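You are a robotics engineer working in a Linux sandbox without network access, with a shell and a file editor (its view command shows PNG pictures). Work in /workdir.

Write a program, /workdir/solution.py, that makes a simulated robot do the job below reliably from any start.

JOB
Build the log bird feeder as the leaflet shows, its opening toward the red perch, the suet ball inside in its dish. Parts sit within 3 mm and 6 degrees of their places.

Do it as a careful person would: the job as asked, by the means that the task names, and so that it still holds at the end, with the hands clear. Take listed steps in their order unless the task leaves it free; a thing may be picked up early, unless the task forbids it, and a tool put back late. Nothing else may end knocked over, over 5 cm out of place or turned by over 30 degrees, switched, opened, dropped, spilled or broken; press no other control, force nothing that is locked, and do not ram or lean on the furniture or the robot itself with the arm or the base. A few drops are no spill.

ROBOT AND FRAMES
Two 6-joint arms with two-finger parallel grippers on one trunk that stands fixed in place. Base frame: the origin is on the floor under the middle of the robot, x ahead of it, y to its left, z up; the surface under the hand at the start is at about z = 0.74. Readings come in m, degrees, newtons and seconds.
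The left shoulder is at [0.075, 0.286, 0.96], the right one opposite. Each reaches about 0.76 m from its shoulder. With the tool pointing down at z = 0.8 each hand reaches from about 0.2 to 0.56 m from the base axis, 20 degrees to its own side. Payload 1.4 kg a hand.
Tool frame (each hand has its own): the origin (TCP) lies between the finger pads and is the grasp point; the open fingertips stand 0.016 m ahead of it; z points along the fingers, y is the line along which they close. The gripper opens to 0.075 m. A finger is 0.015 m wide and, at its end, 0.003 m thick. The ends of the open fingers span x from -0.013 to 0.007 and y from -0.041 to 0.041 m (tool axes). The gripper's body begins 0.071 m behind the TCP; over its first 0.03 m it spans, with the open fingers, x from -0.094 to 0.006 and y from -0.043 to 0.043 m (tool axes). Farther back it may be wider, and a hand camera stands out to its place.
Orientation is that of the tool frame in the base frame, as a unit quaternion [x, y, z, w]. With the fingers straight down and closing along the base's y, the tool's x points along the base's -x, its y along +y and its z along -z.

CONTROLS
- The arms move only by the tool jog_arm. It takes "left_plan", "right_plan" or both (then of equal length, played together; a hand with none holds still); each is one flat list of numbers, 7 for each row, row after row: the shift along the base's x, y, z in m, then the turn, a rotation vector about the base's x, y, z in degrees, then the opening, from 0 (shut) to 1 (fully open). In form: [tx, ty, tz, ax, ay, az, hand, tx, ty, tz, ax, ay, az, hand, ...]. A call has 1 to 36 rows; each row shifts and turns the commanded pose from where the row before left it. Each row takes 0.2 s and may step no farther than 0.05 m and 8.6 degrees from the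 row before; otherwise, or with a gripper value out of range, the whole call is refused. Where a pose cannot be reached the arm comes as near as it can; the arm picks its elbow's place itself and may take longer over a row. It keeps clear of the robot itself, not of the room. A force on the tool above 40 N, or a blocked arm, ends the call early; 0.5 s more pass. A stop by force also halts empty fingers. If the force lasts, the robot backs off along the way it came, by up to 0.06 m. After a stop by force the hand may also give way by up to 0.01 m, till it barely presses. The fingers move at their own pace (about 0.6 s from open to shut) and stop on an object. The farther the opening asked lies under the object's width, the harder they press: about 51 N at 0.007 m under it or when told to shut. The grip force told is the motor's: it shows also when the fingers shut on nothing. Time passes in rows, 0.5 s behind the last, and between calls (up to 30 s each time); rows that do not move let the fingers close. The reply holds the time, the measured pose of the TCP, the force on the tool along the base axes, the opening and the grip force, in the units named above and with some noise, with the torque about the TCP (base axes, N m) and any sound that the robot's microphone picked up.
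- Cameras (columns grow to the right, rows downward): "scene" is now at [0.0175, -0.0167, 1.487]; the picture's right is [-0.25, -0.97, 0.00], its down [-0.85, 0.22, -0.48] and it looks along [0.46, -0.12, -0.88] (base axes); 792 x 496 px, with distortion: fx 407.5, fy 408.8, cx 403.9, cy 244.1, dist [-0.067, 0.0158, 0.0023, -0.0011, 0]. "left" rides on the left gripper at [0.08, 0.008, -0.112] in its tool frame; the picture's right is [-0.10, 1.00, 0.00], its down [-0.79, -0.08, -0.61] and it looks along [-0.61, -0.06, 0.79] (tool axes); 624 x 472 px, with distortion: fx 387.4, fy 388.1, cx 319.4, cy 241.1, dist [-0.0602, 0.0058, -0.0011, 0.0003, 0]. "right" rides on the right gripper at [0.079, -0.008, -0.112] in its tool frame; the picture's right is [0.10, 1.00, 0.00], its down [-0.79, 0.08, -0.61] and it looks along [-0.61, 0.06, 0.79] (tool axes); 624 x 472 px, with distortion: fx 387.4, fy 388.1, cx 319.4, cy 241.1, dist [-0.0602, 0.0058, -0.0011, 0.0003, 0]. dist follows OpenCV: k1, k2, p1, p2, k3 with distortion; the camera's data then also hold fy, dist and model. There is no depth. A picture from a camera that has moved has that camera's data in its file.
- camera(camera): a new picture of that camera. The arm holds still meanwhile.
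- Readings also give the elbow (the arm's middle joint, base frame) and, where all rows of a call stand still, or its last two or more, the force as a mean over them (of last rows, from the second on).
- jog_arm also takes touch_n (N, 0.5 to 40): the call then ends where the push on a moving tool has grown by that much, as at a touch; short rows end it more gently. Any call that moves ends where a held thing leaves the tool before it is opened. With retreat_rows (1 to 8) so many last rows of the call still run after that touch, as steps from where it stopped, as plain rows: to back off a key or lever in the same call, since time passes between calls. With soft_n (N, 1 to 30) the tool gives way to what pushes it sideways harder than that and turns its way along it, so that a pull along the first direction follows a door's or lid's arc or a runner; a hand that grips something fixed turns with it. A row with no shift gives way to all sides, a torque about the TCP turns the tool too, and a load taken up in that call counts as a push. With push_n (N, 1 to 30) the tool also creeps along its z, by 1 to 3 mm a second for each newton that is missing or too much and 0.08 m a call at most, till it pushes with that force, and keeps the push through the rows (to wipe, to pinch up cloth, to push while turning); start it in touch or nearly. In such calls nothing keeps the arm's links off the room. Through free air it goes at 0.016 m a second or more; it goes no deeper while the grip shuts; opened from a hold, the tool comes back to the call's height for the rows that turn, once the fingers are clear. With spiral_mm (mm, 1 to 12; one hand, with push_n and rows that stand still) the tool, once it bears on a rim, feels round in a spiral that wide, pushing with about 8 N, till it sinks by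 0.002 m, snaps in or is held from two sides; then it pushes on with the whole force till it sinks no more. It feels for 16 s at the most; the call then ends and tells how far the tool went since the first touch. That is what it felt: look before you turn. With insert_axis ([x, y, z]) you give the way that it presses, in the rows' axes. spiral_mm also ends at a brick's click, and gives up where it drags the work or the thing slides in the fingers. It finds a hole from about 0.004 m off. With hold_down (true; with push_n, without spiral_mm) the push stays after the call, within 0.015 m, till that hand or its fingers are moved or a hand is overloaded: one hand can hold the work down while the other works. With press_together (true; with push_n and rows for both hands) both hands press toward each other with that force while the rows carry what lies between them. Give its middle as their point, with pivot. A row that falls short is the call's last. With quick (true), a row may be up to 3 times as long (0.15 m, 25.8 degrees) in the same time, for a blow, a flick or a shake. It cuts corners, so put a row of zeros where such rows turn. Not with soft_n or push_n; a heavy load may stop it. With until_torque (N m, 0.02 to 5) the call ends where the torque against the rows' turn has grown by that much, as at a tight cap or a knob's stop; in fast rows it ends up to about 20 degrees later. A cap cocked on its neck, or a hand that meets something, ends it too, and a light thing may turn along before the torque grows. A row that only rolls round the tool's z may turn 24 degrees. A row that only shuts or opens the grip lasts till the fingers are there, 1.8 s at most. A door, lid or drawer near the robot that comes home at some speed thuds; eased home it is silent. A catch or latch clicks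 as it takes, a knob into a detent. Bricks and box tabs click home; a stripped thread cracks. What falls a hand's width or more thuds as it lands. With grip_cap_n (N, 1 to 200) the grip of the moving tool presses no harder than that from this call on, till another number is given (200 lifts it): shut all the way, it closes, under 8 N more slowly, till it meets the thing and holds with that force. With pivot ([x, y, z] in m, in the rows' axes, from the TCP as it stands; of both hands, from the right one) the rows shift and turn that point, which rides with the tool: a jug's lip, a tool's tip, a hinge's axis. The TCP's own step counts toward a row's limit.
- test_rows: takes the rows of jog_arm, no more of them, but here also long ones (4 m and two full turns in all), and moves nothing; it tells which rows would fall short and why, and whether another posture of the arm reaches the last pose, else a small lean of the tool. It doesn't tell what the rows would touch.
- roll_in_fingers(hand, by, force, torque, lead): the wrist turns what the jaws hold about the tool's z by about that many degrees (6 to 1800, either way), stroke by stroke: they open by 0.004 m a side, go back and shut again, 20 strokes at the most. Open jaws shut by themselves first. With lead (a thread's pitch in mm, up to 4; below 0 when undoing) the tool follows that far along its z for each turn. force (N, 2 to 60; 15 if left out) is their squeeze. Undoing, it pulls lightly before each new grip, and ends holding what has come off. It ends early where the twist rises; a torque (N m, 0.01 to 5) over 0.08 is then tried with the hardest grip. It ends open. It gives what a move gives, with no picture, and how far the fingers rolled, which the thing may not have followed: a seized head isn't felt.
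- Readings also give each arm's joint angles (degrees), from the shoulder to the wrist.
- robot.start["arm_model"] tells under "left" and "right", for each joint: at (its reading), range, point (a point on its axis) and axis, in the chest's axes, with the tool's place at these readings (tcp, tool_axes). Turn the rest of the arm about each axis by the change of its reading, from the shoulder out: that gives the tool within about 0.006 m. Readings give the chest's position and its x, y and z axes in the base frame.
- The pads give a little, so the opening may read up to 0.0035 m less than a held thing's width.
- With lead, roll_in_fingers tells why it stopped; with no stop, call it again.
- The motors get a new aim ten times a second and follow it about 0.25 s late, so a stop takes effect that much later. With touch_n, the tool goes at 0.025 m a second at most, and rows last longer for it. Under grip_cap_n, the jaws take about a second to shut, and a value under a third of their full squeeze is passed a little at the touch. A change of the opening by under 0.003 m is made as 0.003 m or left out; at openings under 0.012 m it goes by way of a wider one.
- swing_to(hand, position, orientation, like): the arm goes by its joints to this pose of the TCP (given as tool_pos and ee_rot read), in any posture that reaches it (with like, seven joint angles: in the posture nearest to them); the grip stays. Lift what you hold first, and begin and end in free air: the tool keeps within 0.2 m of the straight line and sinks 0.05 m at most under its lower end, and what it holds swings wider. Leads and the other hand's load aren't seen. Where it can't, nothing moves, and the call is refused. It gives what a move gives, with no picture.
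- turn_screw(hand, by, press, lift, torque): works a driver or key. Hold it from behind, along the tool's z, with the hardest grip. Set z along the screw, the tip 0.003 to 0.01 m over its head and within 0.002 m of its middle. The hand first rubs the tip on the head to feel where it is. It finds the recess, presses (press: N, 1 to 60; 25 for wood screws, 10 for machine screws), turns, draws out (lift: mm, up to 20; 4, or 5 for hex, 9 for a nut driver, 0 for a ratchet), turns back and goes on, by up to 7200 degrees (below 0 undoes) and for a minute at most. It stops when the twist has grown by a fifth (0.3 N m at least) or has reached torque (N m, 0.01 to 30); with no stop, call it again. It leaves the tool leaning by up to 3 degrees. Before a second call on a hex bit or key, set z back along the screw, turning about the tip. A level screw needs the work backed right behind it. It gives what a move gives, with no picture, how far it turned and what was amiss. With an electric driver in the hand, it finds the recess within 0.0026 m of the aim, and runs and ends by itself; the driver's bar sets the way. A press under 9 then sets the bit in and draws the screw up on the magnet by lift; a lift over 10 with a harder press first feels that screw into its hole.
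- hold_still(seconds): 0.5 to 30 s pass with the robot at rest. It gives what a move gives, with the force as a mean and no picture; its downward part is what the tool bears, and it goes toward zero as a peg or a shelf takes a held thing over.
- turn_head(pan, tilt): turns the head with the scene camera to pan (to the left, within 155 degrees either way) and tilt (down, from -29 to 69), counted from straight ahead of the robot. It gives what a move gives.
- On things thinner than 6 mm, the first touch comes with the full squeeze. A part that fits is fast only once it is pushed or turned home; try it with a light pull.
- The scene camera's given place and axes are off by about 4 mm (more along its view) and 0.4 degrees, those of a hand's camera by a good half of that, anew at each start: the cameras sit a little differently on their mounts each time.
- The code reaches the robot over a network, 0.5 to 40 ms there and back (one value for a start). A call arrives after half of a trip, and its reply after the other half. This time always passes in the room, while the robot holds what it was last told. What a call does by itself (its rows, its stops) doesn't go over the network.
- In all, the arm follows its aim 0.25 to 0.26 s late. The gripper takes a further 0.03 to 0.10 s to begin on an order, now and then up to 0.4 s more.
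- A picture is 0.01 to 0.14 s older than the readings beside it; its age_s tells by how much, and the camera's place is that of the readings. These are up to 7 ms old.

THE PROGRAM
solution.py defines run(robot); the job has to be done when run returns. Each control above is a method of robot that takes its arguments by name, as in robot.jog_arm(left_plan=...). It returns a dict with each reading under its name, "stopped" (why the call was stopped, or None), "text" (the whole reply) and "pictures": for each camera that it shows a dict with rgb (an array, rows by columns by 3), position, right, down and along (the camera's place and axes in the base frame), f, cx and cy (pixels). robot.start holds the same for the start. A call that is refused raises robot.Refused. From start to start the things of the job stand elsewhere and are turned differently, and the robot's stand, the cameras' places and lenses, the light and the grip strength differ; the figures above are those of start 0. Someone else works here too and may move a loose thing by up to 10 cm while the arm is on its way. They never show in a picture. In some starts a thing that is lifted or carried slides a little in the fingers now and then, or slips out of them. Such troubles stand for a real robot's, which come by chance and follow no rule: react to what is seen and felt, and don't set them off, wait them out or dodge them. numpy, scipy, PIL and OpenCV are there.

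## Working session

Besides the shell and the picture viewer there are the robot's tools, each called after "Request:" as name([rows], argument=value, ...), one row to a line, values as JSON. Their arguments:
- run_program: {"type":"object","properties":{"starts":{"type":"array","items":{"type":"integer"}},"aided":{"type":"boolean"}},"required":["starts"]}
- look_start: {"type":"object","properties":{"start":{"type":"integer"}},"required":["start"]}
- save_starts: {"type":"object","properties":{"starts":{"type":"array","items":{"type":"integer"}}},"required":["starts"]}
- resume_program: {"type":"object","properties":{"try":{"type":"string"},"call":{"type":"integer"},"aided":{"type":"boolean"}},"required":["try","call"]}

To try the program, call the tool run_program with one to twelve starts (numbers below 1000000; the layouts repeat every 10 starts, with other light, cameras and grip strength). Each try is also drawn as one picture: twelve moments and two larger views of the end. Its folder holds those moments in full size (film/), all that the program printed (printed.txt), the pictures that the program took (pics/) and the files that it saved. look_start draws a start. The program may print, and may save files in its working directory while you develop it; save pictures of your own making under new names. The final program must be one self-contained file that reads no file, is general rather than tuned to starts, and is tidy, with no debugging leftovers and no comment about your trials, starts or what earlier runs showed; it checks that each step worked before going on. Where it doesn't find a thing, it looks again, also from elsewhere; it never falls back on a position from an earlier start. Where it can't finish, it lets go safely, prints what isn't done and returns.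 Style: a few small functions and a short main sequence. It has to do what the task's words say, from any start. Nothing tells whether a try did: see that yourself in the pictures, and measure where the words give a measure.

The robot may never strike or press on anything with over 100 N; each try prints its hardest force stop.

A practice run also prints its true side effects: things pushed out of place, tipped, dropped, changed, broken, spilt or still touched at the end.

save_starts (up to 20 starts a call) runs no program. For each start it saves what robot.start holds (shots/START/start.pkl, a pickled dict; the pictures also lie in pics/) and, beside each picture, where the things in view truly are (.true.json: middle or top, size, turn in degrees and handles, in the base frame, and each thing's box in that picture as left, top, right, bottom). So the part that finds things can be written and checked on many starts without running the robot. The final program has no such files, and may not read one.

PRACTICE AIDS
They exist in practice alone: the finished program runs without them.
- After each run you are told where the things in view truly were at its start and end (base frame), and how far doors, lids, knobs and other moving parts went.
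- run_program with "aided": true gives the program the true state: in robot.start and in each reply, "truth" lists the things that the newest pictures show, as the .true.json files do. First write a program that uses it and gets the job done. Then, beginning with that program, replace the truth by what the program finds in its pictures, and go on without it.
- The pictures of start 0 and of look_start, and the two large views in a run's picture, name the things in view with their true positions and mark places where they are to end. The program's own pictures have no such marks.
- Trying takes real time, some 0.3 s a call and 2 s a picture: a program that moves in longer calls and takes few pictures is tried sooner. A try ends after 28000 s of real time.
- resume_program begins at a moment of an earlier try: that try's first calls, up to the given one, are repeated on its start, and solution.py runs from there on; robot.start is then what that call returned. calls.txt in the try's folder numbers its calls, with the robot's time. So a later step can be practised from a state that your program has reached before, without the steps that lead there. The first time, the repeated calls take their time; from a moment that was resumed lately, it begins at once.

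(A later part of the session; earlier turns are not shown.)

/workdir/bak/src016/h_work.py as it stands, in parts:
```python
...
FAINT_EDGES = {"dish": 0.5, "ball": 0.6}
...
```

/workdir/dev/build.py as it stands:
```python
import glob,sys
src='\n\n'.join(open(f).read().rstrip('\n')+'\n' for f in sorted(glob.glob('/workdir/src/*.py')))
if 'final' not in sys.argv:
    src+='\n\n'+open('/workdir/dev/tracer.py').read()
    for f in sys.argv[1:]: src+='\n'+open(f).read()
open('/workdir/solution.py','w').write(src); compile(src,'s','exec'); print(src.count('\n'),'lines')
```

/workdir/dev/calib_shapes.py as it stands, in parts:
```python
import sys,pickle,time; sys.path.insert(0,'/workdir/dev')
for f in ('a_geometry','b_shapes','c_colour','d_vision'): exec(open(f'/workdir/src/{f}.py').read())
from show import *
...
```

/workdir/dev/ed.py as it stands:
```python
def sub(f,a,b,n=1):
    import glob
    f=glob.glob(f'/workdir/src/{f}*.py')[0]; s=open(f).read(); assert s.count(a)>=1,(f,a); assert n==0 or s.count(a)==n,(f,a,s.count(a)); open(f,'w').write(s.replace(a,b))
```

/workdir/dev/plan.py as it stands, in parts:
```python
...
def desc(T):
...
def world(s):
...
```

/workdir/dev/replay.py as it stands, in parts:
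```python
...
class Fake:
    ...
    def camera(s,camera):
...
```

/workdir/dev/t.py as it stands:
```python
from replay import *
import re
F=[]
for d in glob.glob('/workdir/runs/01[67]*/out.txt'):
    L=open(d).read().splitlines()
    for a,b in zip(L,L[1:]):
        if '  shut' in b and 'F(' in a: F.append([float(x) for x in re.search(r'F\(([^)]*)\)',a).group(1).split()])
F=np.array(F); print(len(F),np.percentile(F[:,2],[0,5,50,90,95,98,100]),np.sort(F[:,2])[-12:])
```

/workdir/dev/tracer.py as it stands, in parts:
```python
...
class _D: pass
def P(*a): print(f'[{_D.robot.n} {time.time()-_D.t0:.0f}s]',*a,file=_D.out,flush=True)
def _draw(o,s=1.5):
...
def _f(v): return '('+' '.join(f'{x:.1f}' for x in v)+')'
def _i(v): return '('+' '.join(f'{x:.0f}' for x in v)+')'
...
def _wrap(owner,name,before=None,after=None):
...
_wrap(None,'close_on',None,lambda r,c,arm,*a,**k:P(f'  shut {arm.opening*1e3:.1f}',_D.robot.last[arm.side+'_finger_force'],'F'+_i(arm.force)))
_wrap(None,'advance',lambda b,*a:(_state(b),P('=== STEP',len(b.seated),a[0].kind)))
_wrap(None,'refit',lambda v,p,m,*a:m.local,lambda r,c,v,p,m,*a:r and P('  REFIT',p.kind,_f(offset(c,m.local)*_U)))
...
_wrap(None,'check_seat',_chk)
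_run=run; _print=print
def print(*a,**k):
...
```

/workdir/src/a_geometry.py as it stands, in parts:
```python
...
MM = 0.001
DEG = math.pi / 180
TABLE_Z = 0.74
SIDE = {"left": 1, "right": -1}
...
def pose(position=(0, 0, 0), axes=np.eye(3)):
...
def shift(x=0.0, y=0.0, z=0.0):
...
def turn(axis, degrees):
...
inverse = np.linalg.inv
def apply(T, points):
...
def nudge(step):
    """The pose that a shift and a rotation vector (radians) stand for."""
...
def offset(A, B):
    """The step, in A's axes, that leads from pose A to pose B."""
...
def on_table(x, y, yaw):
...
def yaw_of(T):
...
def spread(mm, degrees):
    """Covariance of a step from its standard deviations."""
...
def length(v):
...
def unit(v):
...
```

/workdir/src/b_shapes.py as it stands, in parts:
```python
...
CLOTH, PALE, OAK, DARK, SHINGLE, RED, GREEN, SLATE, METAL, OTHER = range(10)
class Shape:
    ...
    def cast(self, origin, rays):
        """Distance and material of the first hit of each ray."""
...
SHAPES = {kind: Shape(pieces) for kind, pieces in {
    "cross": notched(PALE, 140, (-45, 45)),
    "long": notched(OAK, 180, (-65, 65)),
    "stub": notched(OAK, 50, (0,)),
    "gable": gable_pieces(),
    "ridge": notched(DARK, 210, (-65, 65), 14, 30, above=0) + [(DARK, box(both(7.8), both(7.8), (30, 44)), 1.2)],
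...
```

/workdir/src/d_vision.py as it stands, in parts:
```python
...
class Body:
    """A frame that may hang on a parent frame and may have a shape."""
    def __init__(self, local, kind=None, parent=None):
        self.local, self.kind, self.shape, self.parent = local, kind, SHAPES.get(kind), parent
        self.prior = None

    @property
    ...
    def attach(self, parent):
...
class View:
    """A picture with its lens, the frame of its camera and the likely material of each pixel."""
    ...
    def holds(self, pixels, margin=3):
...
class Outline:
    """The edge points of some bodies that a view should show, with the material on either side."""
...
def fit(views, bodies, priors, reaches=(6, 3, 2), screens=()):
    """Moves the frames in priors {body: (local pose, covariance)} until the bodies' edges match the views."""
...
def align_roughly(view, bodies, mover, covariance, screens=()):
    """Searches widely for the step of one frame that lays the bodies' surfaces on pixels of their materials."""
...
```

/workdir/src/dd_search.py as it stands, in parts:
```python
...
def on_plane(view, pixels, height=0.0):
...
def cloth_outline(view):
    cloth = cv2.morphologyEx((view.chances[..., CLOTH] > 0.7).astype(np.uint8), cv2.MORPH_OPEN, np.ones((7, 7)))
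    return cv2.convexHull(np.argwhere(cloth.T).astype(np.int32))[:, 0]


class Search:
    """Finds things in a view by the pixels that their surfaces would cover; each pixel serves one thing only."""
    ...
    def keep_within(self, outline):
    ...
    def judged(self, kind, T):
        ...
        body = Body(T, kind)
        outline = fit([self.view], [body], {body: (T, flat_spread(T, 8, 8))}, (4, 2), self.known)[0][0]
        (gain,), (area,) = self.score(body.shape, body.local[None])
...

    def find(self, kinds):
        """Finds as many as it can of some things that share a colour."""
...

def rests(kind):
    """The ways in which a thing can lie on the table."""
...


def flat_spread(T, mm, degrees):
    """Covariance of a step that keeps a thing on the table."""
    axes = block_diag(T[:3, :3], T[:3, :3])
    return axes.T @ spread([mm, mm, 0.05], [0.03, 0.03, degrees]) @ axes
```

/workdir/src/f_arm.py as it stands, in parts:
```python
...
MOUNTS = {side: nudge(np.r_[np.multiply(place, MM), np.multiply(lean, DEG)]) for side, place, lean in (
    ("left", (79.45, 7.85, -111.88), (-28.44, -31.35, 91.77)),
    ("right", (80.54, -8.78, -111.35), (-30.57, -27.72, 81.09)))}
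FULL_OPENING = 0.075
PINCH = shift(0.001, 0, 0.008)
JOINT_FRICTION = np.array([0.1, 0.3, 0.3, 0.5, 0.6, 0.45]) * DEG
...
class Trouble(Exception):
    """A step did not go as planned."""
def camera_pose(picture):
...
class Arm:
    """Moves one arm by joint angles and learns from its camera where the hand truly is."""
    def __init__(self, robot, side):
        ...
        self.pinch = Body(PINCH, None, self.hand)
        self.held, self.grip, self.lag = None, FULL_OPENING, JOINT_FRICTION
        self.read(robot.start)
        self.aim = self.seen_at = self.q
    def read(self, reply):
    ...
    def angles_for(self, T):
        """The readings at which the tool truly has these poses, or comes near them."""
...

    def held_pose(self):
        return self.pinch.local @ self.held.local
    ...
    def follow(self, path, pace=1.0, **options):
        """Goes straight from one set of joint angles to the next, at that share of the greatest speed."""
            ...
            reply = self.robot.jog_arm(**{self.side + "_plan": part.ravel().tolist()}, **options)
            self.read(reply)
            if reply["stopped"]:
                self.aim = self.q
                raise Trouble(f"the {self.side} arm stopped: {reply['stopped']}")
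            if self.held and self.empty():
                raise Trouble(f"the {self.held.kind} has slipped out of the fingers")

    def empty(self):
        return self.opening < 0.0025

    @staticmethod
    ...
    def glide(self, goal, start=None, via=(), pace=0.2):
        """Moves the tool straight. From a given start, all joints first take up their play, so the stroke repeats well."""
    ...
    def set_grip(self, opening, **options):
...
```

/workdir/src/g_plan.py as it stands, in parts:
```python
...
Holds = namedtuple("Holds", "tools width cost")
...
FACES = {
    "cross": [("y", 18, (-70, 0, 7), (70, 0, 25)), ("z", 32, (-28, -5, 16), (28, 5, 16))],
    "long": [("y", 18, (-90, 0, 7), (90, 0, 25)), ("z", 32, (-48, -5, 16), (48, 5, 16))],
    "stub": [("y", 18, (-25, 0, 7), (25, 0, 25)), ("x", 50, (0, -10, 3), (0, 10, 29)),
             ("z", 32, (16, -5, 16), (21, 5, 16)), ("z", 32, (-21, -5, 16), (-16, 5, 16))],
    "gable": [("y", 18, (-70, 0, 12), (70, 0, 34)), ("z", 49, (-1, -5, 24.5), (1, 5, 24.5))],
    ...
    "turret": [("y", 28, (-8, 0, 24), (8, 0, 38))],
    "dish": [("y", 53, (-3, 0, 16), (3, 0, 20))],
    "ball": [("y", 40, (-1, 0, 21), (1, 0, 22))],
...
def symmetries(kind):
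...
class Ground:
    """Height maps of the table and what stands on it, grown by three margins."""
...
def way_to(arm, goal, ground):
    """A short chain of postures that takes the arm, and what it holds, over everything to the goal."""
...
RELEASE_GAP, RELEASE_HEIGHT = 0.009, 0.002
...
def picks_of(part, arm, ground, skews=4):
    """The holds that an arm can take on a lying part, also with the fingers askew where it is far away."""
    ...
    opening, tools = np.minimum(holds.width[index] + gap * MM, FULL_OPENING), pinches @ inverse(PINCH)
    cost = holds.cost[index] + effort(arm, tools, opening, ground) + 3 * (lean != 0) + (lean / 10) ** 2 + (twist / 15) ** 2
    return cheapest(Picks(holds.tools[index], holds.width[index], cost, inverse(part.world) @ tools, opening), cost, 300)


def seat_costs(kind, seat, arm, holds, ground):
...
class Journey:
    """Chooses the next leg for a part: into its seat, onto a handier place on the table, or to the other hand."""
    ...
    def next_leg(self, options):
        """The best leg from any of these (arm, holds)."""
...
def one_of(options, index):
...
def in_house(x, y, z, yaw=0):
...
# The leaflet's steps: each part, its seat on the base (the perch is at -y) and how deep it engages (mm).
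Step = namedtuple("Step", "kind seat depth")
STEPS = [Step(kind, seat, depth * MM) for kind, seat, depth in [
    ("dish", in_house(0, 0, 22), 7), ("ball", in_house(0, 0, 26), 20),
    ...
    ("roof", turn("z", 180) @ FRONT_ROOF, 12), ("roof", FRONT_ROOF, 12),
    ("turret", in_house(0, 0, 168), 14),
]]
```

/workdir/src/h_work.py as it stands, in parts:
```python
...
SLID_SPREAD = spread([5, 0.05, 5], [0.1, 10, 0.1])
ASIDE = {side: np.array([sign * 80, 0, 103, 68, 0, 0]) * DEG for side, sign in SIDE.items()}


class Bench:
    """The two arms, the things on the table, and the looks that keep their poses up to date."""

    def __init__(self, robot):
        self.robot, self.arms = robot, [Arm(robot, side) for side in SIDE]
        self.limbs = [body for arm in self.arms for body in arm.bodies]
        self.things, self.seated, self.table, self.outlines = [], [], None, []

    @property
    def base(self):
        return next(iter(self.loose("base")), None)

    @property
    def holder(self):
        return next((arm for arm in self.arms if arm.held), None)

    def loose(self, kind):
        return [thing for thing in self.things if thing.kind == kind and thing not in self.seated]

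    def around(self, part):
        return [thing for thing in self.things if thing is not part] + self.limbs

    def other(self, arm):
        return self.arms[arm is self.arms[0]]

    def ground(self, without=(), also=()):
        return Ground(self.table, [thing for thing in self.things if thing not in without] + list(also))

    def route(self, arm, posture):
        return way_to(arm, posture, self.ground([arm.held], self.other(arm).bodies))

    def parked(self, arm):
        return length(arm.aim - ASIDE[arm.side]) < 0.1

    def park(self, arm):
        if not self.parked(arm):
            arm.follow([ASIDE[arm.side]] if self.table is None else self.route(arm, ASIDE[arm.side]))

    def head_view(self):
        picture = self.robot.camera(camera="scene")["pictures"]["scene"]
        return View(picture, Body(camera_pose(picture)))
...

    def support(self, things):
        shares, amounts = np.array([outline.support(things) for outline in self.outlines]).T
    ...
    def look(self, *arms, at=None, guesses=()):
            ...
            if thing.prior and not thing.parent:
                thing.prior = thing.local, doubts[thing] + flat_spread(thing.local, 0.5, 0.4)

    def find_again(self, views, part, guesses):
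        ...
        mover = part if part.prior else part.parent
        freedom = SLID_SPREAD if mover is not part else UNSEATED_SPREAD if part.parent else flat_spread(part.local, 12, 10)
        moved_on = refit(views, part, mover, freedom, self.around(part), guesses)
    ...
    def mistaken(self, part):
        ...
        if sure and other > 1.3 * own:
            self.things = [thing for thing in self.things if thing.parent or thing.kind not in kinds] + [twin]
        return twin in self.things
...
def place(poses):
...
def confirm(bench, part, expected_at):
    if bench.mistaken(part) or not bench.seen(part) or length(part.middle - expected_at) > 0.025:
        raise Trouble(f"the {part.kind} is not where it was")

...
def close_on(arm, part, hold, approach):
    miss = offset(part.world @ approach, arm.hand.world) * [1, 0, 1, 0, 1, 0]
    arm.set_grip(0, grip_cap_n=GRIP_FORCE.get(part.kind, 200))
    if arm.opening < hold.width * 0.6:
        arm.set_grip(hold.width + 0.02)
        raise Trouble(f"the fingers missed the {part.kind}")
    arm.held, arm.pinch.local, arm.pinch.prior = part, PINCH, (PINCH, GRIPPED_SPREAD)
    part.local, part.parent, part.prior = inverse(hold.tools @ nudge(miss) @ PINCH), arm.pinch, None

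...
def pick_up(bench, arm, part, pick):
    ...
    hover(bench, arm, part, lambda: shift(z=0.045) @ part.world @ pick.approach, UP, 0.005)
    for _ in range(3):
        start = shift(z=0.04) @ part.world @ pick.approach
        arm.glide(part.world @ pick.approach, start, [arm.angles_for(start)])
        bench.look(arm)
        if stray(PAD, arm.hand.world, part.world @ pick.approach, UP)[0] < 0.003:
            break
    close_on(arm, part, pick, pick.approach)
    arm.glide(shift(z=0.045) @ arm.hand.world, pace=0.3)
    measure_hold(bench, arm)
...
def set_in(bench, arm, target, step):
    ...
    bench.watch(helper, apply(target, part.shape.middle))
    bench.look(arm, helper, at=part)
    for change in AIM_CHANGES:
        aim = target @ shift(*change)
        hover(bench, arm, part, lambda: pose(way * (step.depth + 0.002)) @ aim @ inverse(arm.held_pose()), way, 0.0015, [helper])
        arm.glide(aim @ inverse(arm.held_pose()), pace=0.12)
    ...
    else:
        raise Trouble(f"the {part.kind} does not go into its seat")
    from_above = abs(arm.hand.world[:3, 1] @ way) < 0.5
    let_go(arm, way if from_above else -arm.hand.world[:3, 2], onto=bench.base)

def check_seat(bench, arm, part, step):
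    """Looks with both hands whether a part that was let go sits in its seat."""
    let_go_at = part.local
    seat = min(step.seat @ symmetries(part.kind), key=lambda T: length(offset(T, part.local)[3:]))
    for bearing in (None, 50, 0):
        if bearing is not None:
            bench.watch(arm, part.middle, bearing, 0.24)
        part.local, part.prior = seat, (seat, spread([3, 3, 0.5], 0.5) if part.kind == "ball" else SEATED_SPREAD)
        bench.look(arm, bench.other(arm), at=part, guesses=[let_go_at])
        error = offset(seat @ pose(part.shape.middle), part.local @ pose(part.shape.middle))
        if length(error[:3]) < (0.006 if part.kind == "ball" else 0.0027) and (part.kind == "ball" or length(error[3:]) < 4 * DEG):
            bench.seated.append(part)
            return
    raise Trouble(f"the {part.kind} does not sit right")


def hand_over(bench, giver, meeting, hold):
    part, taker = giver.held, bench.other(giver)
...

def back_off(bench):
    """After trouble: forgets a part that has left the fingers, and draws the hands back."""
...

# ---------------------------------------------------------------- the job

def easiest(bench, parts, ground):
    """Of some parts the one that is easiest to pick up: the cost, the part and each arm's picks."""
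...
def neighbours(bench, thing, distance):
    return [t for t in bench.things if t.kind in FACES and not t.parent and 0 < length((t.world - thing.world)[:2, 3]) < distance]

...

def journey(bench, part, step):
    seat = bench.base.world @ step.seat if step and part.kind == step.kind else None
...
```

```bash
cd /workdir/dev; export OMP_NUM_THREADS=1
sed -i "s/if '  shut' in b:/if '  shut' in b and 'F(' in a:/" t.py; python t.py; grep -c "def rated" ../src/f_arm.py
```

```text
242 [-2.    1.    2.    3.    4.    8.18 21.  ] [ 5.  6.  6.  6.  6.  8.  8.  9. 10. 10. 10. 21.]
1
```

```bash
cd /workdir/dev; export OMP_NUM_THREADS=1; cat > e.py <<'EOF'
from ed import sub
# ---- arm
sub('f_arm','''            self.read(reply)
            if reply["stopped"]:
                self.aim = self.q
                raise Trouble(f"the {self.side} arm stopped: {reply['stopped']}")
            if self.held and self.empty():
                raise Trouble(f"the {self.held.kind} has slipped out of the fingers")

    def empty(self):
        return self.opening < 0.0025
''','''            self.read(self.robot.hold_still(seconds=1.5) if reply["stopped"] else reply)
            if self.held and self.opening < 0.0025:
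                part, self.held, self.aim = self.held, None, self.q
                raise Trouble(f"the {part.kind} has slipped out of the fingers")
            if reply["stopped"]:
                self.aim = self.q
                raise Trouble(f"the {self.side} arm {reply['stopped']}")
''')
sub('f_arm','''        self.held, self.grip, self.lag = None, FULL_OPENING, JOINT_FRICTION
''','''        self.held, self.good_hold = None, True
        self.grip, self.lag = FULL_OPENING, JOINT_FRICTION
''')
sub('f_arm','''    def held_pose(self):''','''    @property
    def rest(self):
        """A posture out of the head's view; what the hand holds stays over the table."""
        return np.array([SIDE[self.side] * (25 if self.held else 80), 0, 103, 68, 0, 0]) * DEG

    def held_pose(self):''')
# ---- search
sub('dd_search','''def rests(kind):''','''class Clues:
    """What a view shows that the known things do not explain."""

    def __init__(self, view, known):
        self.view, view.camera = view, Body(view.camera.world)
        pixels = np.mgrid[:view.size[0]:2, :view.size[1]:2].T
        rays = view.rays(pixels.reshape(-1, 2).astype(float))
        self.distance, material, _ = (a.reshape(pixels.shape[:2]) for a in view.cast(rays, known))
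        self.points = view.camera.world[:3, 3] + rays.reshape(*material.shape, 3) * self.distance[..., None]
        expected, chances = cv2.dilate(np.eye(OTHER + 1, dtype=np.uint8)[material], np.ones((3, 3))), view.chances[::2, ::2]
        self.gains = np.where(expected, -0.05, chances - 0.2 - 0.6 * (chances * expected).sum(2, keepdims=True))
        on_cloth = cv2.fillConvexPoly(np.zeros(material.shape, np.uint8), cloth_outline(view) // 2, 1)
        self.gains[(on_cloth == 0) & (material == CLOTH)] = -0.05

    def seeds(self, material):
        return self.points[cv2.blur(self.gains[..., material], (3, 3)) > 0.3]

    def score(self, shape, T):
        seen = (inverse(self.view.camera.world) @ T).astype(np.float32)
        spots = apply(seen, shape.spots.astype(np.float32))
        toward, pixels = -(unit(spots.mean(1, keepdims=True)) @ seen[:, :3, :3])[:, 0], self.view.pixels(spots)
        u, v = np.moveaxis(np.clip(pixels + 1, 0, self.view.size - 1).astype(int) // 2, -1, 0)
        shown = self.view.holds(pixels) & (length(spots) < self.distance[v, u])
        return (np.where(shown, self.gains[v, u, shape.spot_materials], -0.08) * np.maximum(toward @ shape.spot_normals.T, 0)).mean(1)


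def tumbled_poses(clues, kind):
    """The best matches for a part that may lie anyhow, also on other things."""
    shape, dice = SHAPES[kind], np.random.default_rng(0)
    seeds, size = np.vstack([clue.seeds(shape.materials[0]) for clue in clues]), shape.high - shape.low
    if len(seeds) < 3:
        return []
    tries = shift(*dice.choice(seeds, 8000).T) @ shift(z=dice.uniform(0.005, 0.035, 8000))
    tries[:, :3, :3] = np.eye(3) if kind == "ball" else Rotation.random(8000, 0).as_matrix()
    for step, count in ((0.4, 150), (0.4, 120), (0.3, 100), (0.3, 80), (0.2, 60), (0.2, 50), (0.12, 40), (0.08, 30), (0.05, 30), (0, 30)):
        tries = tries.reshape(-1, *tries.shape[-3:])
        gain = sum(clue.score(shape, tries.reshape(-1, 4, 4) @ pose(-shape.middle)) for clue in clues).reshape(tries.shape[:2])
        order = np.argsort(-gain.max(0))[:count]
        best, gain = tries[gain.argmax(0)[order], order], gain.max(0)[order]
        scatter = dice.normal(size=(30, 6)) * dice.random((30, 6)) ** 2 * step * (np.arange(30) > 0)[:, None]
        tries = best @ np.array([nudge(row) for row in scatter * np.r_[0.02 + size / 3, np.array([4, 2, 2]) * (kind != "ball")]])[:, None]
    return list(best[gain > 0] @ pose(-shape.middle))


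def locate(clues, kind, guesses, known):
    """Fits a part that may lie anyhow to several views; gives None where they do not bear it out."""
    def rated(T):
        part = Body(T, kind)
        outlines, _ = fit([clue.view for clue in clues], [part], {part: (T, spread(8, 0.01 if kind == "ball" else 12))}, (8, 4, 2), known)
        shares, amounts = np.array([outline.support([part]) for outline in outlines]).T
        gain = sum(clue.score(part.shape, part.local[None])[0] for clue in clues) / len(clues)
        sunk = TABLE_Z - apply(part.local, part.shape.corners)[:, 2].min()
        sure = shares @ amounts > 0.25 * FAINT_EDGES.get(kind, 1) * (amounts.sum() + 10) and sunk < 0.006
        return sure * (shares - 0.1) @ amounts * max(gain + 0.05, 0.005), part

    results = [(0, None), *map(rated, [*guesses, *tumbled_poses(clues, kind)[:10]])]
    for changes in (turn("x", [90, 180, 270]), turn("z", [90, 180, 270]), shift(np.array([-20, -12, -6, 6, 12, 20]) * MM)):
        if part := max(results, key=itemgetter(0))[1]:
            middle = pose(part.shape.middle)
            results += map(rated, part.local @ middle @ changes @ inverse(middle) if kind != "ball" else [])
    return max(results, key=itemgetter(0))[1]


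@functools.cache
def rests(kind):''')
sub('dd_search','''def flat_spread(T, mm, degrees):
    """Covariance of a step that keeps a thing on the table."""
    axes = block_diag(T[:3, :3], T[:3, :3])
    return axes.T @ spread([mm, mm, 0.05], [0.03, 0.03, degrees]) @ axes''','''def lies_flat(body):
    heights = np.sort(apply(body.world, body.shape.corners)[:, 2]) - TABLE_Z
    return any(np.abs(heights - np.sort(apply(rest, body.shape.corners)[:, 2])).max() < 0.003 for rest in rests(body.kind))


def leeway(body, mm, degrees):
    """Covariance of a loose thing's step; what lies flat on the table stays so."""
    axes = block_diag(body.local[:3, :3], body.local[:3, :3])
    return axes.T @ spread([mm, mm, 0.05], [0.03, 0.03, degrees]) @ axes if lies_flat(body) else spread(mm, degrees)''')
sub('dd_search','flat_spread(T, 8, 8)','leeway(body, 8, 8)')
sub('dd_search','''    return cv2.convexHull(np.argwhere(cloth.T).astype(np.int32))[:, 0]''','''    return cv2.convexHull(np.argwhere(cloth.T >= cloth.max()).astype(np.int32))[:, 0]''')
# ---- plan
sub('g_plan','''Step = namedtuple("Step", "kind seat depth")
STEPS = [Step(kind, seat, depth * MM) for kind, seat, depth in [''','''Step = namedtuple("Step", "number kind seat depth")
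STEPS = [Step(number, kind, seat, depth * MM) for number, (kind, seat, depth) in enumerate([''')
sub('g_plan','''    ("turret", in_house(0, 0, 168), 14),
]]''','''    ("turret", in_house(0, 0, 168), 14),
])]''')
sub('g_plan','''+ (lean / 10) ** 2 + (twist / 15) ** 2
''','''+ (lean / 10) ** 2 + (twist / 15) ** 2
    to_end = FACES[part.kind][0][3][0] - np.abs((holds.tools[index] @ PINCH)[:, 0, 3]) / MM
    cost += (np.maximum(0.6 * np.abs(twist) - to_end, 0) / 3) ** 2 * (part.shape.high[0] > 0.05)
''')
sub('g_plan','''"dish": [("y", 53, (-3, 0, 16), (3, 0, 20))],''','''"dish": [("y", 53, (-3, 0, 16), (3, 0, 20)), ("y", 53, (-3, 0, 2), (3, 0, 6))],''')
s=open('/workdir/src/h_work.py').read()
a=s.index('class Bench:'); b=s.index('    def support(self, things):')
s=s[:a]+'''class Bench:
    """The two arms, the things on the table, and the looks that keep their poses up to date."""

    def __init__(self, robot):
        self.robot, self.arms = robot, [Arm(robot, side) for side in SIDE]
        self.limbs = [body for arm in self.arms for body in arm.bodies]
        self.things, self.strays, self.seated = [], [], {}
        self.table, self.outlines, self.strangers = None, [], list(self.arms)
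        self.dice = np.random.default_rng(0)

    @property
    def base(self):
        return next(iter(self.loose("base")), None)

    @property
    def holder(self):
        return next((arm for arm in self.arms if arm.held), None)

    @property
    def due(self):
        return next((step for step in STEPS if step.number not in self.seated), None)

    def loose(self, *kinds):
        return [thing for thing in self.things if thing.kind in kinds and not thing.parent]

    def missing(self, kinds):
        return list((Counter(kinds) - Counter(thing.kind for thing in self.things)).elements())

    def around(self, part):
        return [thing for thing in self.things if thing is not part] + self.limbs

    def other(self, arm):
        return self.arms[arm is self.arms[0]]

    def ground(self, without=(), also=()):
        return Ground(self.table, [thing for thing in self.things if thing not in without] + list(also))

    def route(self, arm, posture):
        return way_to(arm, posture, self.ground([arm.held], self.other(arm).bodies))

    def park(self, arm):
        if length(arm.aim - arm.rest) > 0.1:
            arm.follow([arm.rest] if self.table is None else self.route(arm, arm.rest))

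    def forget(self, part):
        """Marks a part as gone astray, so that the next survey searches for it."""
        part.attach(None)
        self.things.remove(part)
        self.strays.append(part)
        self.seated = {number: other for number, other in self.seated.items() if other is not part}

    def head_view(self):
        picture = self.robot.camera(camera="scene")["pictures"]["scene"]
        return View(picture, Body(camera_pose(picture)))

    def survey(self):
        """Looks over the table with the arms out of the way, and from elsewhere for what is missing or astray."""
        for part in [thing for thing in self.things if thing.parent]:
            if part not in [*self.seated.values(), *(arm.held for arm in self.arms)]:
                self.forget(part)
        for arm in sorted(self.arms, key=lambda arm: bool(arm.held)):
            self.park(arm)
        known, view, (pan, tilt) = list(self.things), self.head_view(), self.robot.start["head pan, tilt"]
        if not self.take_stock(view):
            for aside in (-20, 20):
                self.robot.turn_head(pan=pan + aside, tilt=tilt - 5)
                self.take_stock(self.head_view())
            self.robot.turn_head(pan=pan, tilt=tilt)
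        if not self.base:
            raise Trouble("the base is not to be seen")
        while self.strangers:
            self.get_to_know(self.strangers[-1])
            self.strangers.pop()
        if not self.holder:
            self.round_up(view, [thing for thing in self.loose(*FACES) if thing not in known])

    def take_stock(self, view):
        """Forgets what is no longer in its place, searches the bare table for what is missing and tells whether all is found."""
        if self.table is None:
            self.table = on_plane(view, cloth_outline(view))[:, :2]
        if self.base:
            self.follow_up(view)
        search = Search(view, self.things + self.limbs)
        for group in COLOUR_GROUPS:
            self.things += search.find(self.missing(group))
            if group == ["leaflet"]:
                search.keep_within(cloth_outline(view))
        for thing in self.loose("leaflet", *FACES):
            thing.prior = thing.local, leeway(thing, 3, 0.2 / thing.shape.high[0])
        return not self.missing(sum(COLOUR_GROUPS, []))

    def follow_up(self, view):
        """Fits the known things to a view from the head."""
        def attempt():
            priors = {thing: (thing.local, leeway(thing, 3, 3)) for thing in self.things if not thing.parent}
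            self.outlines = fit([view], self.things, priors, (4, 2), self.limbs)[0]
            return self.support(house)[0], self.outlines, {thing: thing.local for thing in priors}

        house = [self.base, *self.seated.values()]
        best = attempt()
        if best[0] < 0.4:
            align_roughly(view, house, self.base, leeway(self.base, 50, 15), self.limbs)
            best = max(best, attempt(), key=itemgetter(0))
        _, self.outlines, poses = best
        place(poses)
        for part in self.loose(*FACES):
            if not self.seen(part, 0.42):
                self.forget(part)

    def round_up(self, view, found):
        """Looks closely for each part that is missing or was astray, as it may lie on something."""
        kinds = Counter(self.missing(step.kind for step in STEPS)) | Counter(stray.kind for stray in self.strays)
        for kind in kinds.elements():
            leads = [part for part in found if part.kind == kind][:1]
            self.things, found = ([thing for thing in things if thing not in leads] for things in (self.things, found))
            strays, clues = [stray for stray in self.strays if stray.kind == kind][:1], Clues(view, self.around(None))
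            guesses = [part.local for part in leads] + tumbled_poses([clues], kind)[:1] + [stray.local for stray in strays]
            self.strays = [stray for stray in self.strays if stray not in strays]
            elsewhere = on_table(*self.dice.uniform((0.25, -0.6), (0.7, 0.5)), 0)
            self.things += self.inspect(kind, clues, [*guesses, elsewhere]) or leads
        for step in STEPS:
            for part in self.loose(step.kind):
                if step.number not in self.seated and self.sits(part, step):
                    self.put_in_seat(part, step)
                    self.seated[step.number] = part

    def inspect(self, kind, from_head, guesses):
        """Views each place where a part may be from two sides, until it is found."""
        for T in guesses:
            point = apply(T, SHAPES[kind].middle)
            point[2] = min(point[2], TABLE_Z + 0.06)
            arm, clues = self.arms[int(point[1] < 0)], [from_head]
            arm.grip, (x, y) = FULL_OPENING, unit(point[:2] - arm.shoulder[:2, 3])
            for aside in (-0.1, 0.1):
                self.watch(arm, point + aside * np.array([-y, x, 0]), -SIDE[arm.side] * math.atan2(y, x) / DEG, 0.28)
                self.look(arm)
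                clues.append(Clues(self.outlines[0].view, self.around(None)))
            self.park(arm)
            if part := locate(clues, kind, guesses, self.things):
                part.prior = part.local, leeway(part, 3, 3)
                return [part]

    def seat_of(self, part, step):
        """Of the seat's equal poses the one nearest to the part's, in the base's frame."""
        return min(step.seat @ symmetries(part.kind), key=lambda T: length(offset(self.base.world @ T, part.world)[3:]))

    def put_in_seat(self, part, step):
        part.local, part.parent = self.seat_of(part, step), self.base
        part.prior = part.local, spread([3, 3, 0.5], 0.5) if part.kind == "ball" else SEATED_SPREAD

    def sits(self, part, step):
        middle = pose(part.shape.middle)
        error = offset(self.base.world @ self.seat_of(part, step) @ middle, part.world @ middle)
        return length(error[:3]) < 0.006 if part.kind == "ball" else length(error[:3]) < 0.0027 and length(error[3:]) < 4 * DEG

'''+s[b:]
s=s.replace('ASIDE = {side: np.array([sign * 80, 0, 103, 68, 0, 0]) * DEG for side, sign in SIDE.items()}\n','')
a=s.index('def check_seat('); b=s.index('def hand_over(')
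s=s[:a]+'''def check_seat(bench, arm, part, step):
    """Looks with both hands whether a part that was let go sits in its seat."""
    let_go_at = part.local
    for bearing in (None, 50, 0):
        if bearing is not None:
            bench.watch(arm, part.middle, bearing, 0.24)
        bench.put_in_seat(part, step)
        bench.look(arm, bench.other(arm), at=part, guesses=[let_go_at])
        if bench.sits(part, step) and bench.seen(part, 0.2):
            bench.seated[step.number] = part
            return
    raise Trouble(f"the {part.kind} does not sit right")


'''+s[b:]
a=s.index('def back_off('); b=s.index('# ---------------------------------------------------------------- the job')
s=s[:a]+'''def recover(bench):
    """After trouble: draws the hands back and looks over the table."""
    for arm in sorted(bench.arms, key=lambda arm: bool(arm.held)):
        if length(arm.aim - arm.rest) < 0.1:
            continue
        if not arm.held:
            arm.set_grip(max(arm.grip, arm.opening + RELEASE_GAP * (arm.grip == 0)))
        arm.glide(shift(z=0.03) @ arm.hand.world if arm.held else arm.hand.world @ shift(z=-0.04))
    bench.survey()


'''+s[b:]
a=s.index('def journey(')
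s=s[:a]+'''def propped_up(bench):
    """The highest of the parts that have fallen onto other things."""
    return max((part for part in bench.loose(*FACES) if not lies_flat(part)), key=lambda part: part.middle[2], default=None)


def journey(bench, part, to_seat=True):
    seat = bench.base.world @ bench.due.seat if to_seat and part.kind == bench.due.kind else None
    return Journey(part.kind, seat, bench.arms, bench.ground([part]))


def fetch(bench):
    """Picks up the part that is due, or one that has to be moved before it."""
    part = propped_up(bench) or walled_in_later(bench)
    if not part:
        if not bench.loose(bench.due.kind):
            raise Trouble(f"the {bench.due.kind} is not to be seen")
        cost, part, _ = easiest(bench, bench.loose(bench.due.kind), bench.ground())
        part = in_the_way(bench, part, cost) or part
    leg = journey(bench, part).next_leg(easiest(bench, [part], bench.ground())[2])
    if not leg.action:
        raise Trouble(f"the {part.kind} is out of reach")
    pick_up(bench, leg.arm, part, leg.hold)


def carry_on(bench):
    """Takes the held part one leg further: to its seat if it is due, else to a handier place."""
    arm, step = bench.holder, bench.due
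    part, hold = arm.held, Holds(inverse(arm.held_pose())[None], np.array([arm.opening]), np.zeros(1))
    leg = journey(bench, part, arm.good_hold).next_leg([(arm, hold)])
    if leg.action == "seat":
        set_in(bench, arm, leg.target, step)
        check_seat(bench, arm, part, step)
    elif leg.action == "table":
        set_down(bench, arm, leg.target)
    elif leg.action == "hand":
        hand_over(bench, arm, leg.target, leg.taker_hold)
    else:
        raise Trouble(f"there is no way on with the {part.kind}")


def advance(bench):
    if not bench.holder:
        fetch(bench)
    carry_on(bench)
    if not bench.holder:
        bench.survey()


def went_well(action, bench):
    try:
        action(bench)
        return True
    except (Trouble, bench.robot.Refused) as trouble:
        print(f"Trouble: {trouble}")
        return False


def carry_out(action, bench):
    """Does something or recovers from its trouble; tells whether the work can go on."""
    return any(went_well(attempt, bench) for attempt in (action, recover, recover, recover))


def run(robot):
    bench, tries = Bench(robot), Counter()
    going = carry_out(Bench.survey, bench)
    while going and bench.due and tries[bench.due.number] < MOST_TRIES:
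        tries[bench.due.number] += 1
        going = carry_out(advance, bench)
    if bench.holder:
        bench.holder.good_hold = False
        carry_out(advance, bench)
    if bench.due:
        print("Not done:", ", ".join(step.kind for step in STEPS if step.number not in bench.seated))
'''
open('/workdir/src/h_work.py','w').write(s)
sub('h_work','flat_spread(thing.local, 0.5, 0.4)','leeway(thing, 0.5, 0.4)')
sub('h_work','flat_spread(part.local, 12, 10)','leeway(part, 12, 10)')
sub('h_work','''def easiest(bench''','''MOST_TRIES = 16


def easiest(bench''')
sub('h_work','''    return [t for t in bench.things if t.kind in FACES and not t.parent and 0 < length((t.world - thing.world)[:2, 3]) < distance]''','''    return [part for part in bench.loose(*FACES) if 0 < length((part.world - thing.world)[:2, 3]) < distance]''')
sub('h_work','''    if bench.mistaken(part) or not bench.seen(part) or length(part.middle - expected_at) > 0.025:
        raise Trouble(f"the {part.kind} is not where it was")''','''    if bench.mistaken(part):
        raise Trouble(f"what was taken for a {part.kind} is none")
    if not bench.seen(part, 0.12 if part.inspected else 0.28) or length(part.middle - expected_at) > 0.025:
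        bench.forget(part)
        raise Trouble(f"the {part.kind} is not where it was")''')
sub('h_work','''                part.prior = part.local, leeway(part, 3, 3)
''','''                part.prior, part.inspected = (part.local, leeway(part, 3, 3)), True
''')
sub('d_vision','''        self.prior = None
''','''        self.prior, self.inspected = None, False
''')
sub('h_work','''    arm.set_grip(0, grip_cap_n=GRIP_FORCE.get(part.kind, 200))
''','''    for force in (7, 200):
        arm.set_grip(0, grip_cap_n=min(force, GRIP_FORCE.get(part.kind, force)))
''')
sub('h_work','''    arm.held, arm.pinch.local, arm.pinch.prior = part, PINCH, (PINCH, GRIPPED_SPREAD)
''','''    arm.held, arm.good_hold = part, np.allclose(hold.tools, approach, atol=0.15)
    arm.pinch.local, arm.pinch.prior = PINCH, (PINCH, GRIPPED_SPREAD)
''')
sub('h_work','''            break
    close_on(arm, part, pick, pick.approach)''','''            break
    for _ in range(3):
        if arm.force[2] > 9:
            arm.glide(shift(z=0.002) @ arm.hand.world)
    close_on(arm, part, pick, pick.approach)''')
sub('h_work','''    bench.look(arm, helper, at=part)
    for change in AIM_CHANGES:''','''    bench.look(arm, helper, at=part)
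    if bench.support([bench.base, *bench.seated.values()])[0] < 0.2:
        raise Trouble("the base is not where it was")
    for change in AIM_CHANGES:''')
sub('h_work','''    else:
        raise Trouble(f"the {part.kind} does not go into its seat")''','''    else:
        arm.good_hold = False
        raise Trouble(f"the {part.kind} does not go into its seat")''')
sub('h_work','''self.things = [thing for thing in self.things if thing.parent or thing.kind not in kinds] + [twin]''','''self.things = [thing for thing in self.things if thing not in self.loose(*kinds)] + [twin]''')
t=open('tracer.py').read()
t=t.replace("P('=== STEP',len(b.seated),a[0].kind)","P('=== STEP',b.due.number,b.due.kind)")
t=t.replace("_run=run;","""def _loc(r,c,clues,kind,*a):
    P('  LOCATE',kind,r and (_i(r.middle*1e3),'up',_f(r.world[2,:3]),'flat' if lies_flat(r) else 'propped'),f'{time.process_time()-c:.0f}s')
    for i,c in enumerate(clues if r else []): cv2.imwrite(f'o/{_D.robot.n}L{i}.jpg',_draw(Outline(c.view,[r],a[1]))[...,::-1],[1,85])
_wrap(None,'locate',lambda *a:time.process_time(),_loc)
_wrap(Arm,'find_fingers',None,lambda r,c,a,p:P('MOUNT',a.side,_f(offset(MOUNTS[a.side],a.camera.local)*_U)))
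_run=run;""")
open('tracer.py','w').write(t)
EOF
python e.py; python build.py; grep -n "flat_spread\|ASIDE\|parked\|empty()" ../src/*.py; cat > t.py <<'EOF'
from plan import *
for s in range(10):
    arms=[Arm(R,h) for h in SIDE]; base,leaf,P,table=world(s); g=Ground(table,[base,leaf]+P)
    for p in P:
        if min(picks_of(p,a,g,3).cost.min(initial=99) for a in arms)>4:
            a,h=min(((a,picks_of(p,a,g,60)) for a in arms),key=lambda x:x[1].cost.min(initial=99))
            for i in range(min(2,len(h.cost))):
                k=one_of(h,i); print(s,p.kind,p.world[:2,3],f'yaw{yaw_of(p.world):.0f}',a.side,f'c{k.cost:.1f}',desc(p.world@k.approach),f'mis{math.degrees(math.acos(min(1,k.approach[:3,1]@k.tools[:3,1]))):.0f}',(k.tools@PINCH)[:3,3]*1e3,f'o{k.opening*1e3:.0f}',(a.angles_for(p.world@k.approach)/DEG).round())
EOF
python t.py
```

```text
1883 lines
0 gable [0.68 0.04] yaw-91 left c6.6 tilt58 lean5 mis19 [-32.11   0.    20.99] o44 [-11.  82.  33.  25. -46. -46.]
0 gable [0.68 0.04] yaw-91 left c6.8 tilt62 lean12 mis16 [-14.49   0.    31.17] o43 [-12.  83.  32.  24. -51. -56.]
0 turret [ 0.72 -0.54] yaw122 right c5.7 tilt57 lean5 mis16 [ 0.5   0.   33.94] o57 [-16.  81.  34.   9. -20. -19.]
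0 turret [ 0.72 -0.54] yaw122 right c5.7 tilt58 lean3 mis16 [ 0.59  0.   34.05] o53 [-16.  82.  32.  10. -21. -17.]
1 gable [0.62 0.09] yaw-93 left c4.4 tilt42 lean9 mis10 [-8.69  0.   24.45] o52 [-13.  71.  45.  43. -38. -72.]
1 gable [0.62 0.09] yaw-93 left c4.5 tilt53 lean6 mis8 [-19.09   0.    27.5 ] o39 [ -9.  74.  42.  45. -50. -73.]
3 long [ 0.69 -0.56] yaw108 right c4.9 tilt55 lean6 mis9 [32.5  -0.   18.94] o39 [-13.  79.  38.  19. -37. -40.]
3 long [ 0.69 -0.56] yaw108 right c5.2 tilt54 lean0 mis13 [32.5  -0.   18.94] o45 [-13.  80.  37.  19. -36. -31.]
5 gable [ 0.68 -0.04] yaw85 right c5.6 tilt61 lean-6 mis16 [-29.79   0.    33.81] o48 [12. 76. 46. 13. 46. 42.]
5 gable [ 0.68 -0.04] yaw85 right c5.7 tilt61 lean-1 mis15 [-14.49   0.    31.17] o55 [13. 83. 32. 21. 47. 38.]
7 gable [0.77 0.12] yaw121 left c8.8 tilt56 lean8 mis13 [66.01 -0.   16.89] o45 [ -4.  86.  26.  19. -31. -34.]
7 gable [0.77 0.12] yaw121 left c9.6 tilt56 lean6 mis14 [66.01 -0.   16.89] o38 [ -5.  86.  27.  18. -30. -31.]
8 long [ 0.66 -0.26] yaw79 right c5.4 tilt43 lean-7 mis16 [-31.54  -0.    18.41] o52 [-6. 69. 50. 38. 37. 66.]
8 long [ 0.66 -0.26] yaw79 right c5.6 tilt40 lean-10 mis15 [-36.67   0.    24.29] o43 [-6. 69. 49. 41. 35. 71.]
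8 gable [0.59 0.14] yaw-97 left c3.9 tilt46 lean3 mis8 [-14.58   0.    26.52] o51 [ -5.  72.  43.  56. -46. -81.]
8 gable [0.59 0.14] yaw-97 left c4.1 tilt41 lean4 mis8 [-8.69  0.   24.45] o42 [ -8.  71.  45.  54. -40. -80.]
8 gable [0.74 0.22] yaw-91 left c12.8 tilt62 lean15 mis41 [-14.49   0.    31.17] o58 [  2.  77.  45.   5. -40. -43.]
8 gable [0.74 0.22] yaw-91 left c14.5 tilt61 lean1 mis48 [-14.49   0.    31.17] o75 [  2.  80.  40.   8. -37. -27.]
9 roof [ 0.73 -0.6 ] yaw-144 right c18.0 tilt57 lean4 mis47 [ 42.6 -13.   20.2] o66 [-31.  89.  22.  14.  19.   8.]
9 roof [ 0.73 -0.6 ] yaw-144 right c18.5 tilt57 lean-8 mis44 [ 42.6 -13.   20.2] o45 [-29.  82.  36.   5.  14.  19.]
```

```bash
cd /workdir/dev; export OMP_NUM_THREADS=1; cat build.py; cat > x2.py <<'EOF'
"""practice only: the program itself lets parts fall now and then, and takes the hardest part first"""
_dice=np.random.default_rng(); _P_DROP=0.35; _MAX_STEP=17
def dev_run(robot):
    jog=robot.jog_arm
    def jog_arm(**k):
        for side in SIDE:
            if side+'_plan' in k:
                p=np.array(k[side+'_plan']).reshape(-1,7); o=robot.last[side+'_opening']
                if _D.armed and p[-1,6]==0 and o>.004 and len(p)>=7 and length(p[:,:3].sum(0))>.1 and robot.n>_D.quiet and _dice.random()<_P_DROP:
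                    n=_dice.integers(3,len(p)); p=np.vstack([p[:n+1],np.zeros((2,7))]); p[n:n+2,6]=min(1,(o+.008)/.075); _D.quiet=robot.n+45
                    r=jog(**{side+'_plan':p.ravel().tolist()}); P('DEVDROP at',_i(np.array(r[side+'_tool_pos'])*1e3))
                    return dict(r,stopped='dev drop')
        return jog(**k)
    robot.jog_arm=jog_arm; _D.quiet=0; _D.armed=False
    global walled_in_later
    old=walled_in_later
    def walled_in_later(b):
        far=[p for p in b.loose('roof') if p.world[0,3]>.68]
        _D.armed=not far
        return far[0] if far else old(b)
    _run(robot)
EOF
python build.py x2.py; rm -rf ../bak/src018; cp -r ../src ../bak/src018; python -m pyflakes ../solution.py 2>/dev/null | head; df -h /workdir | tail -1; du -sh ../runs
```

```text
import glob,sys
src='\n\n'.join(open(f).read().rstrip('\n')+'\n' for f in sorted(glob.glob('/workdir/src/*.py')))
if 'final' not in sys.argv:
    src+='\n\n'+open('/workdir/dev/tracer.py').read()
    for f in sys.argv[1:]: src+='\n'+open(f).read()
open('/workdir/solution.py','w').write(src); compile(src,'s','exec'); print(src.count('\n'),'lines')
1905 lines
/dev/vda        252G  8.9G   73G  11% /
7.3G	../runs
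```

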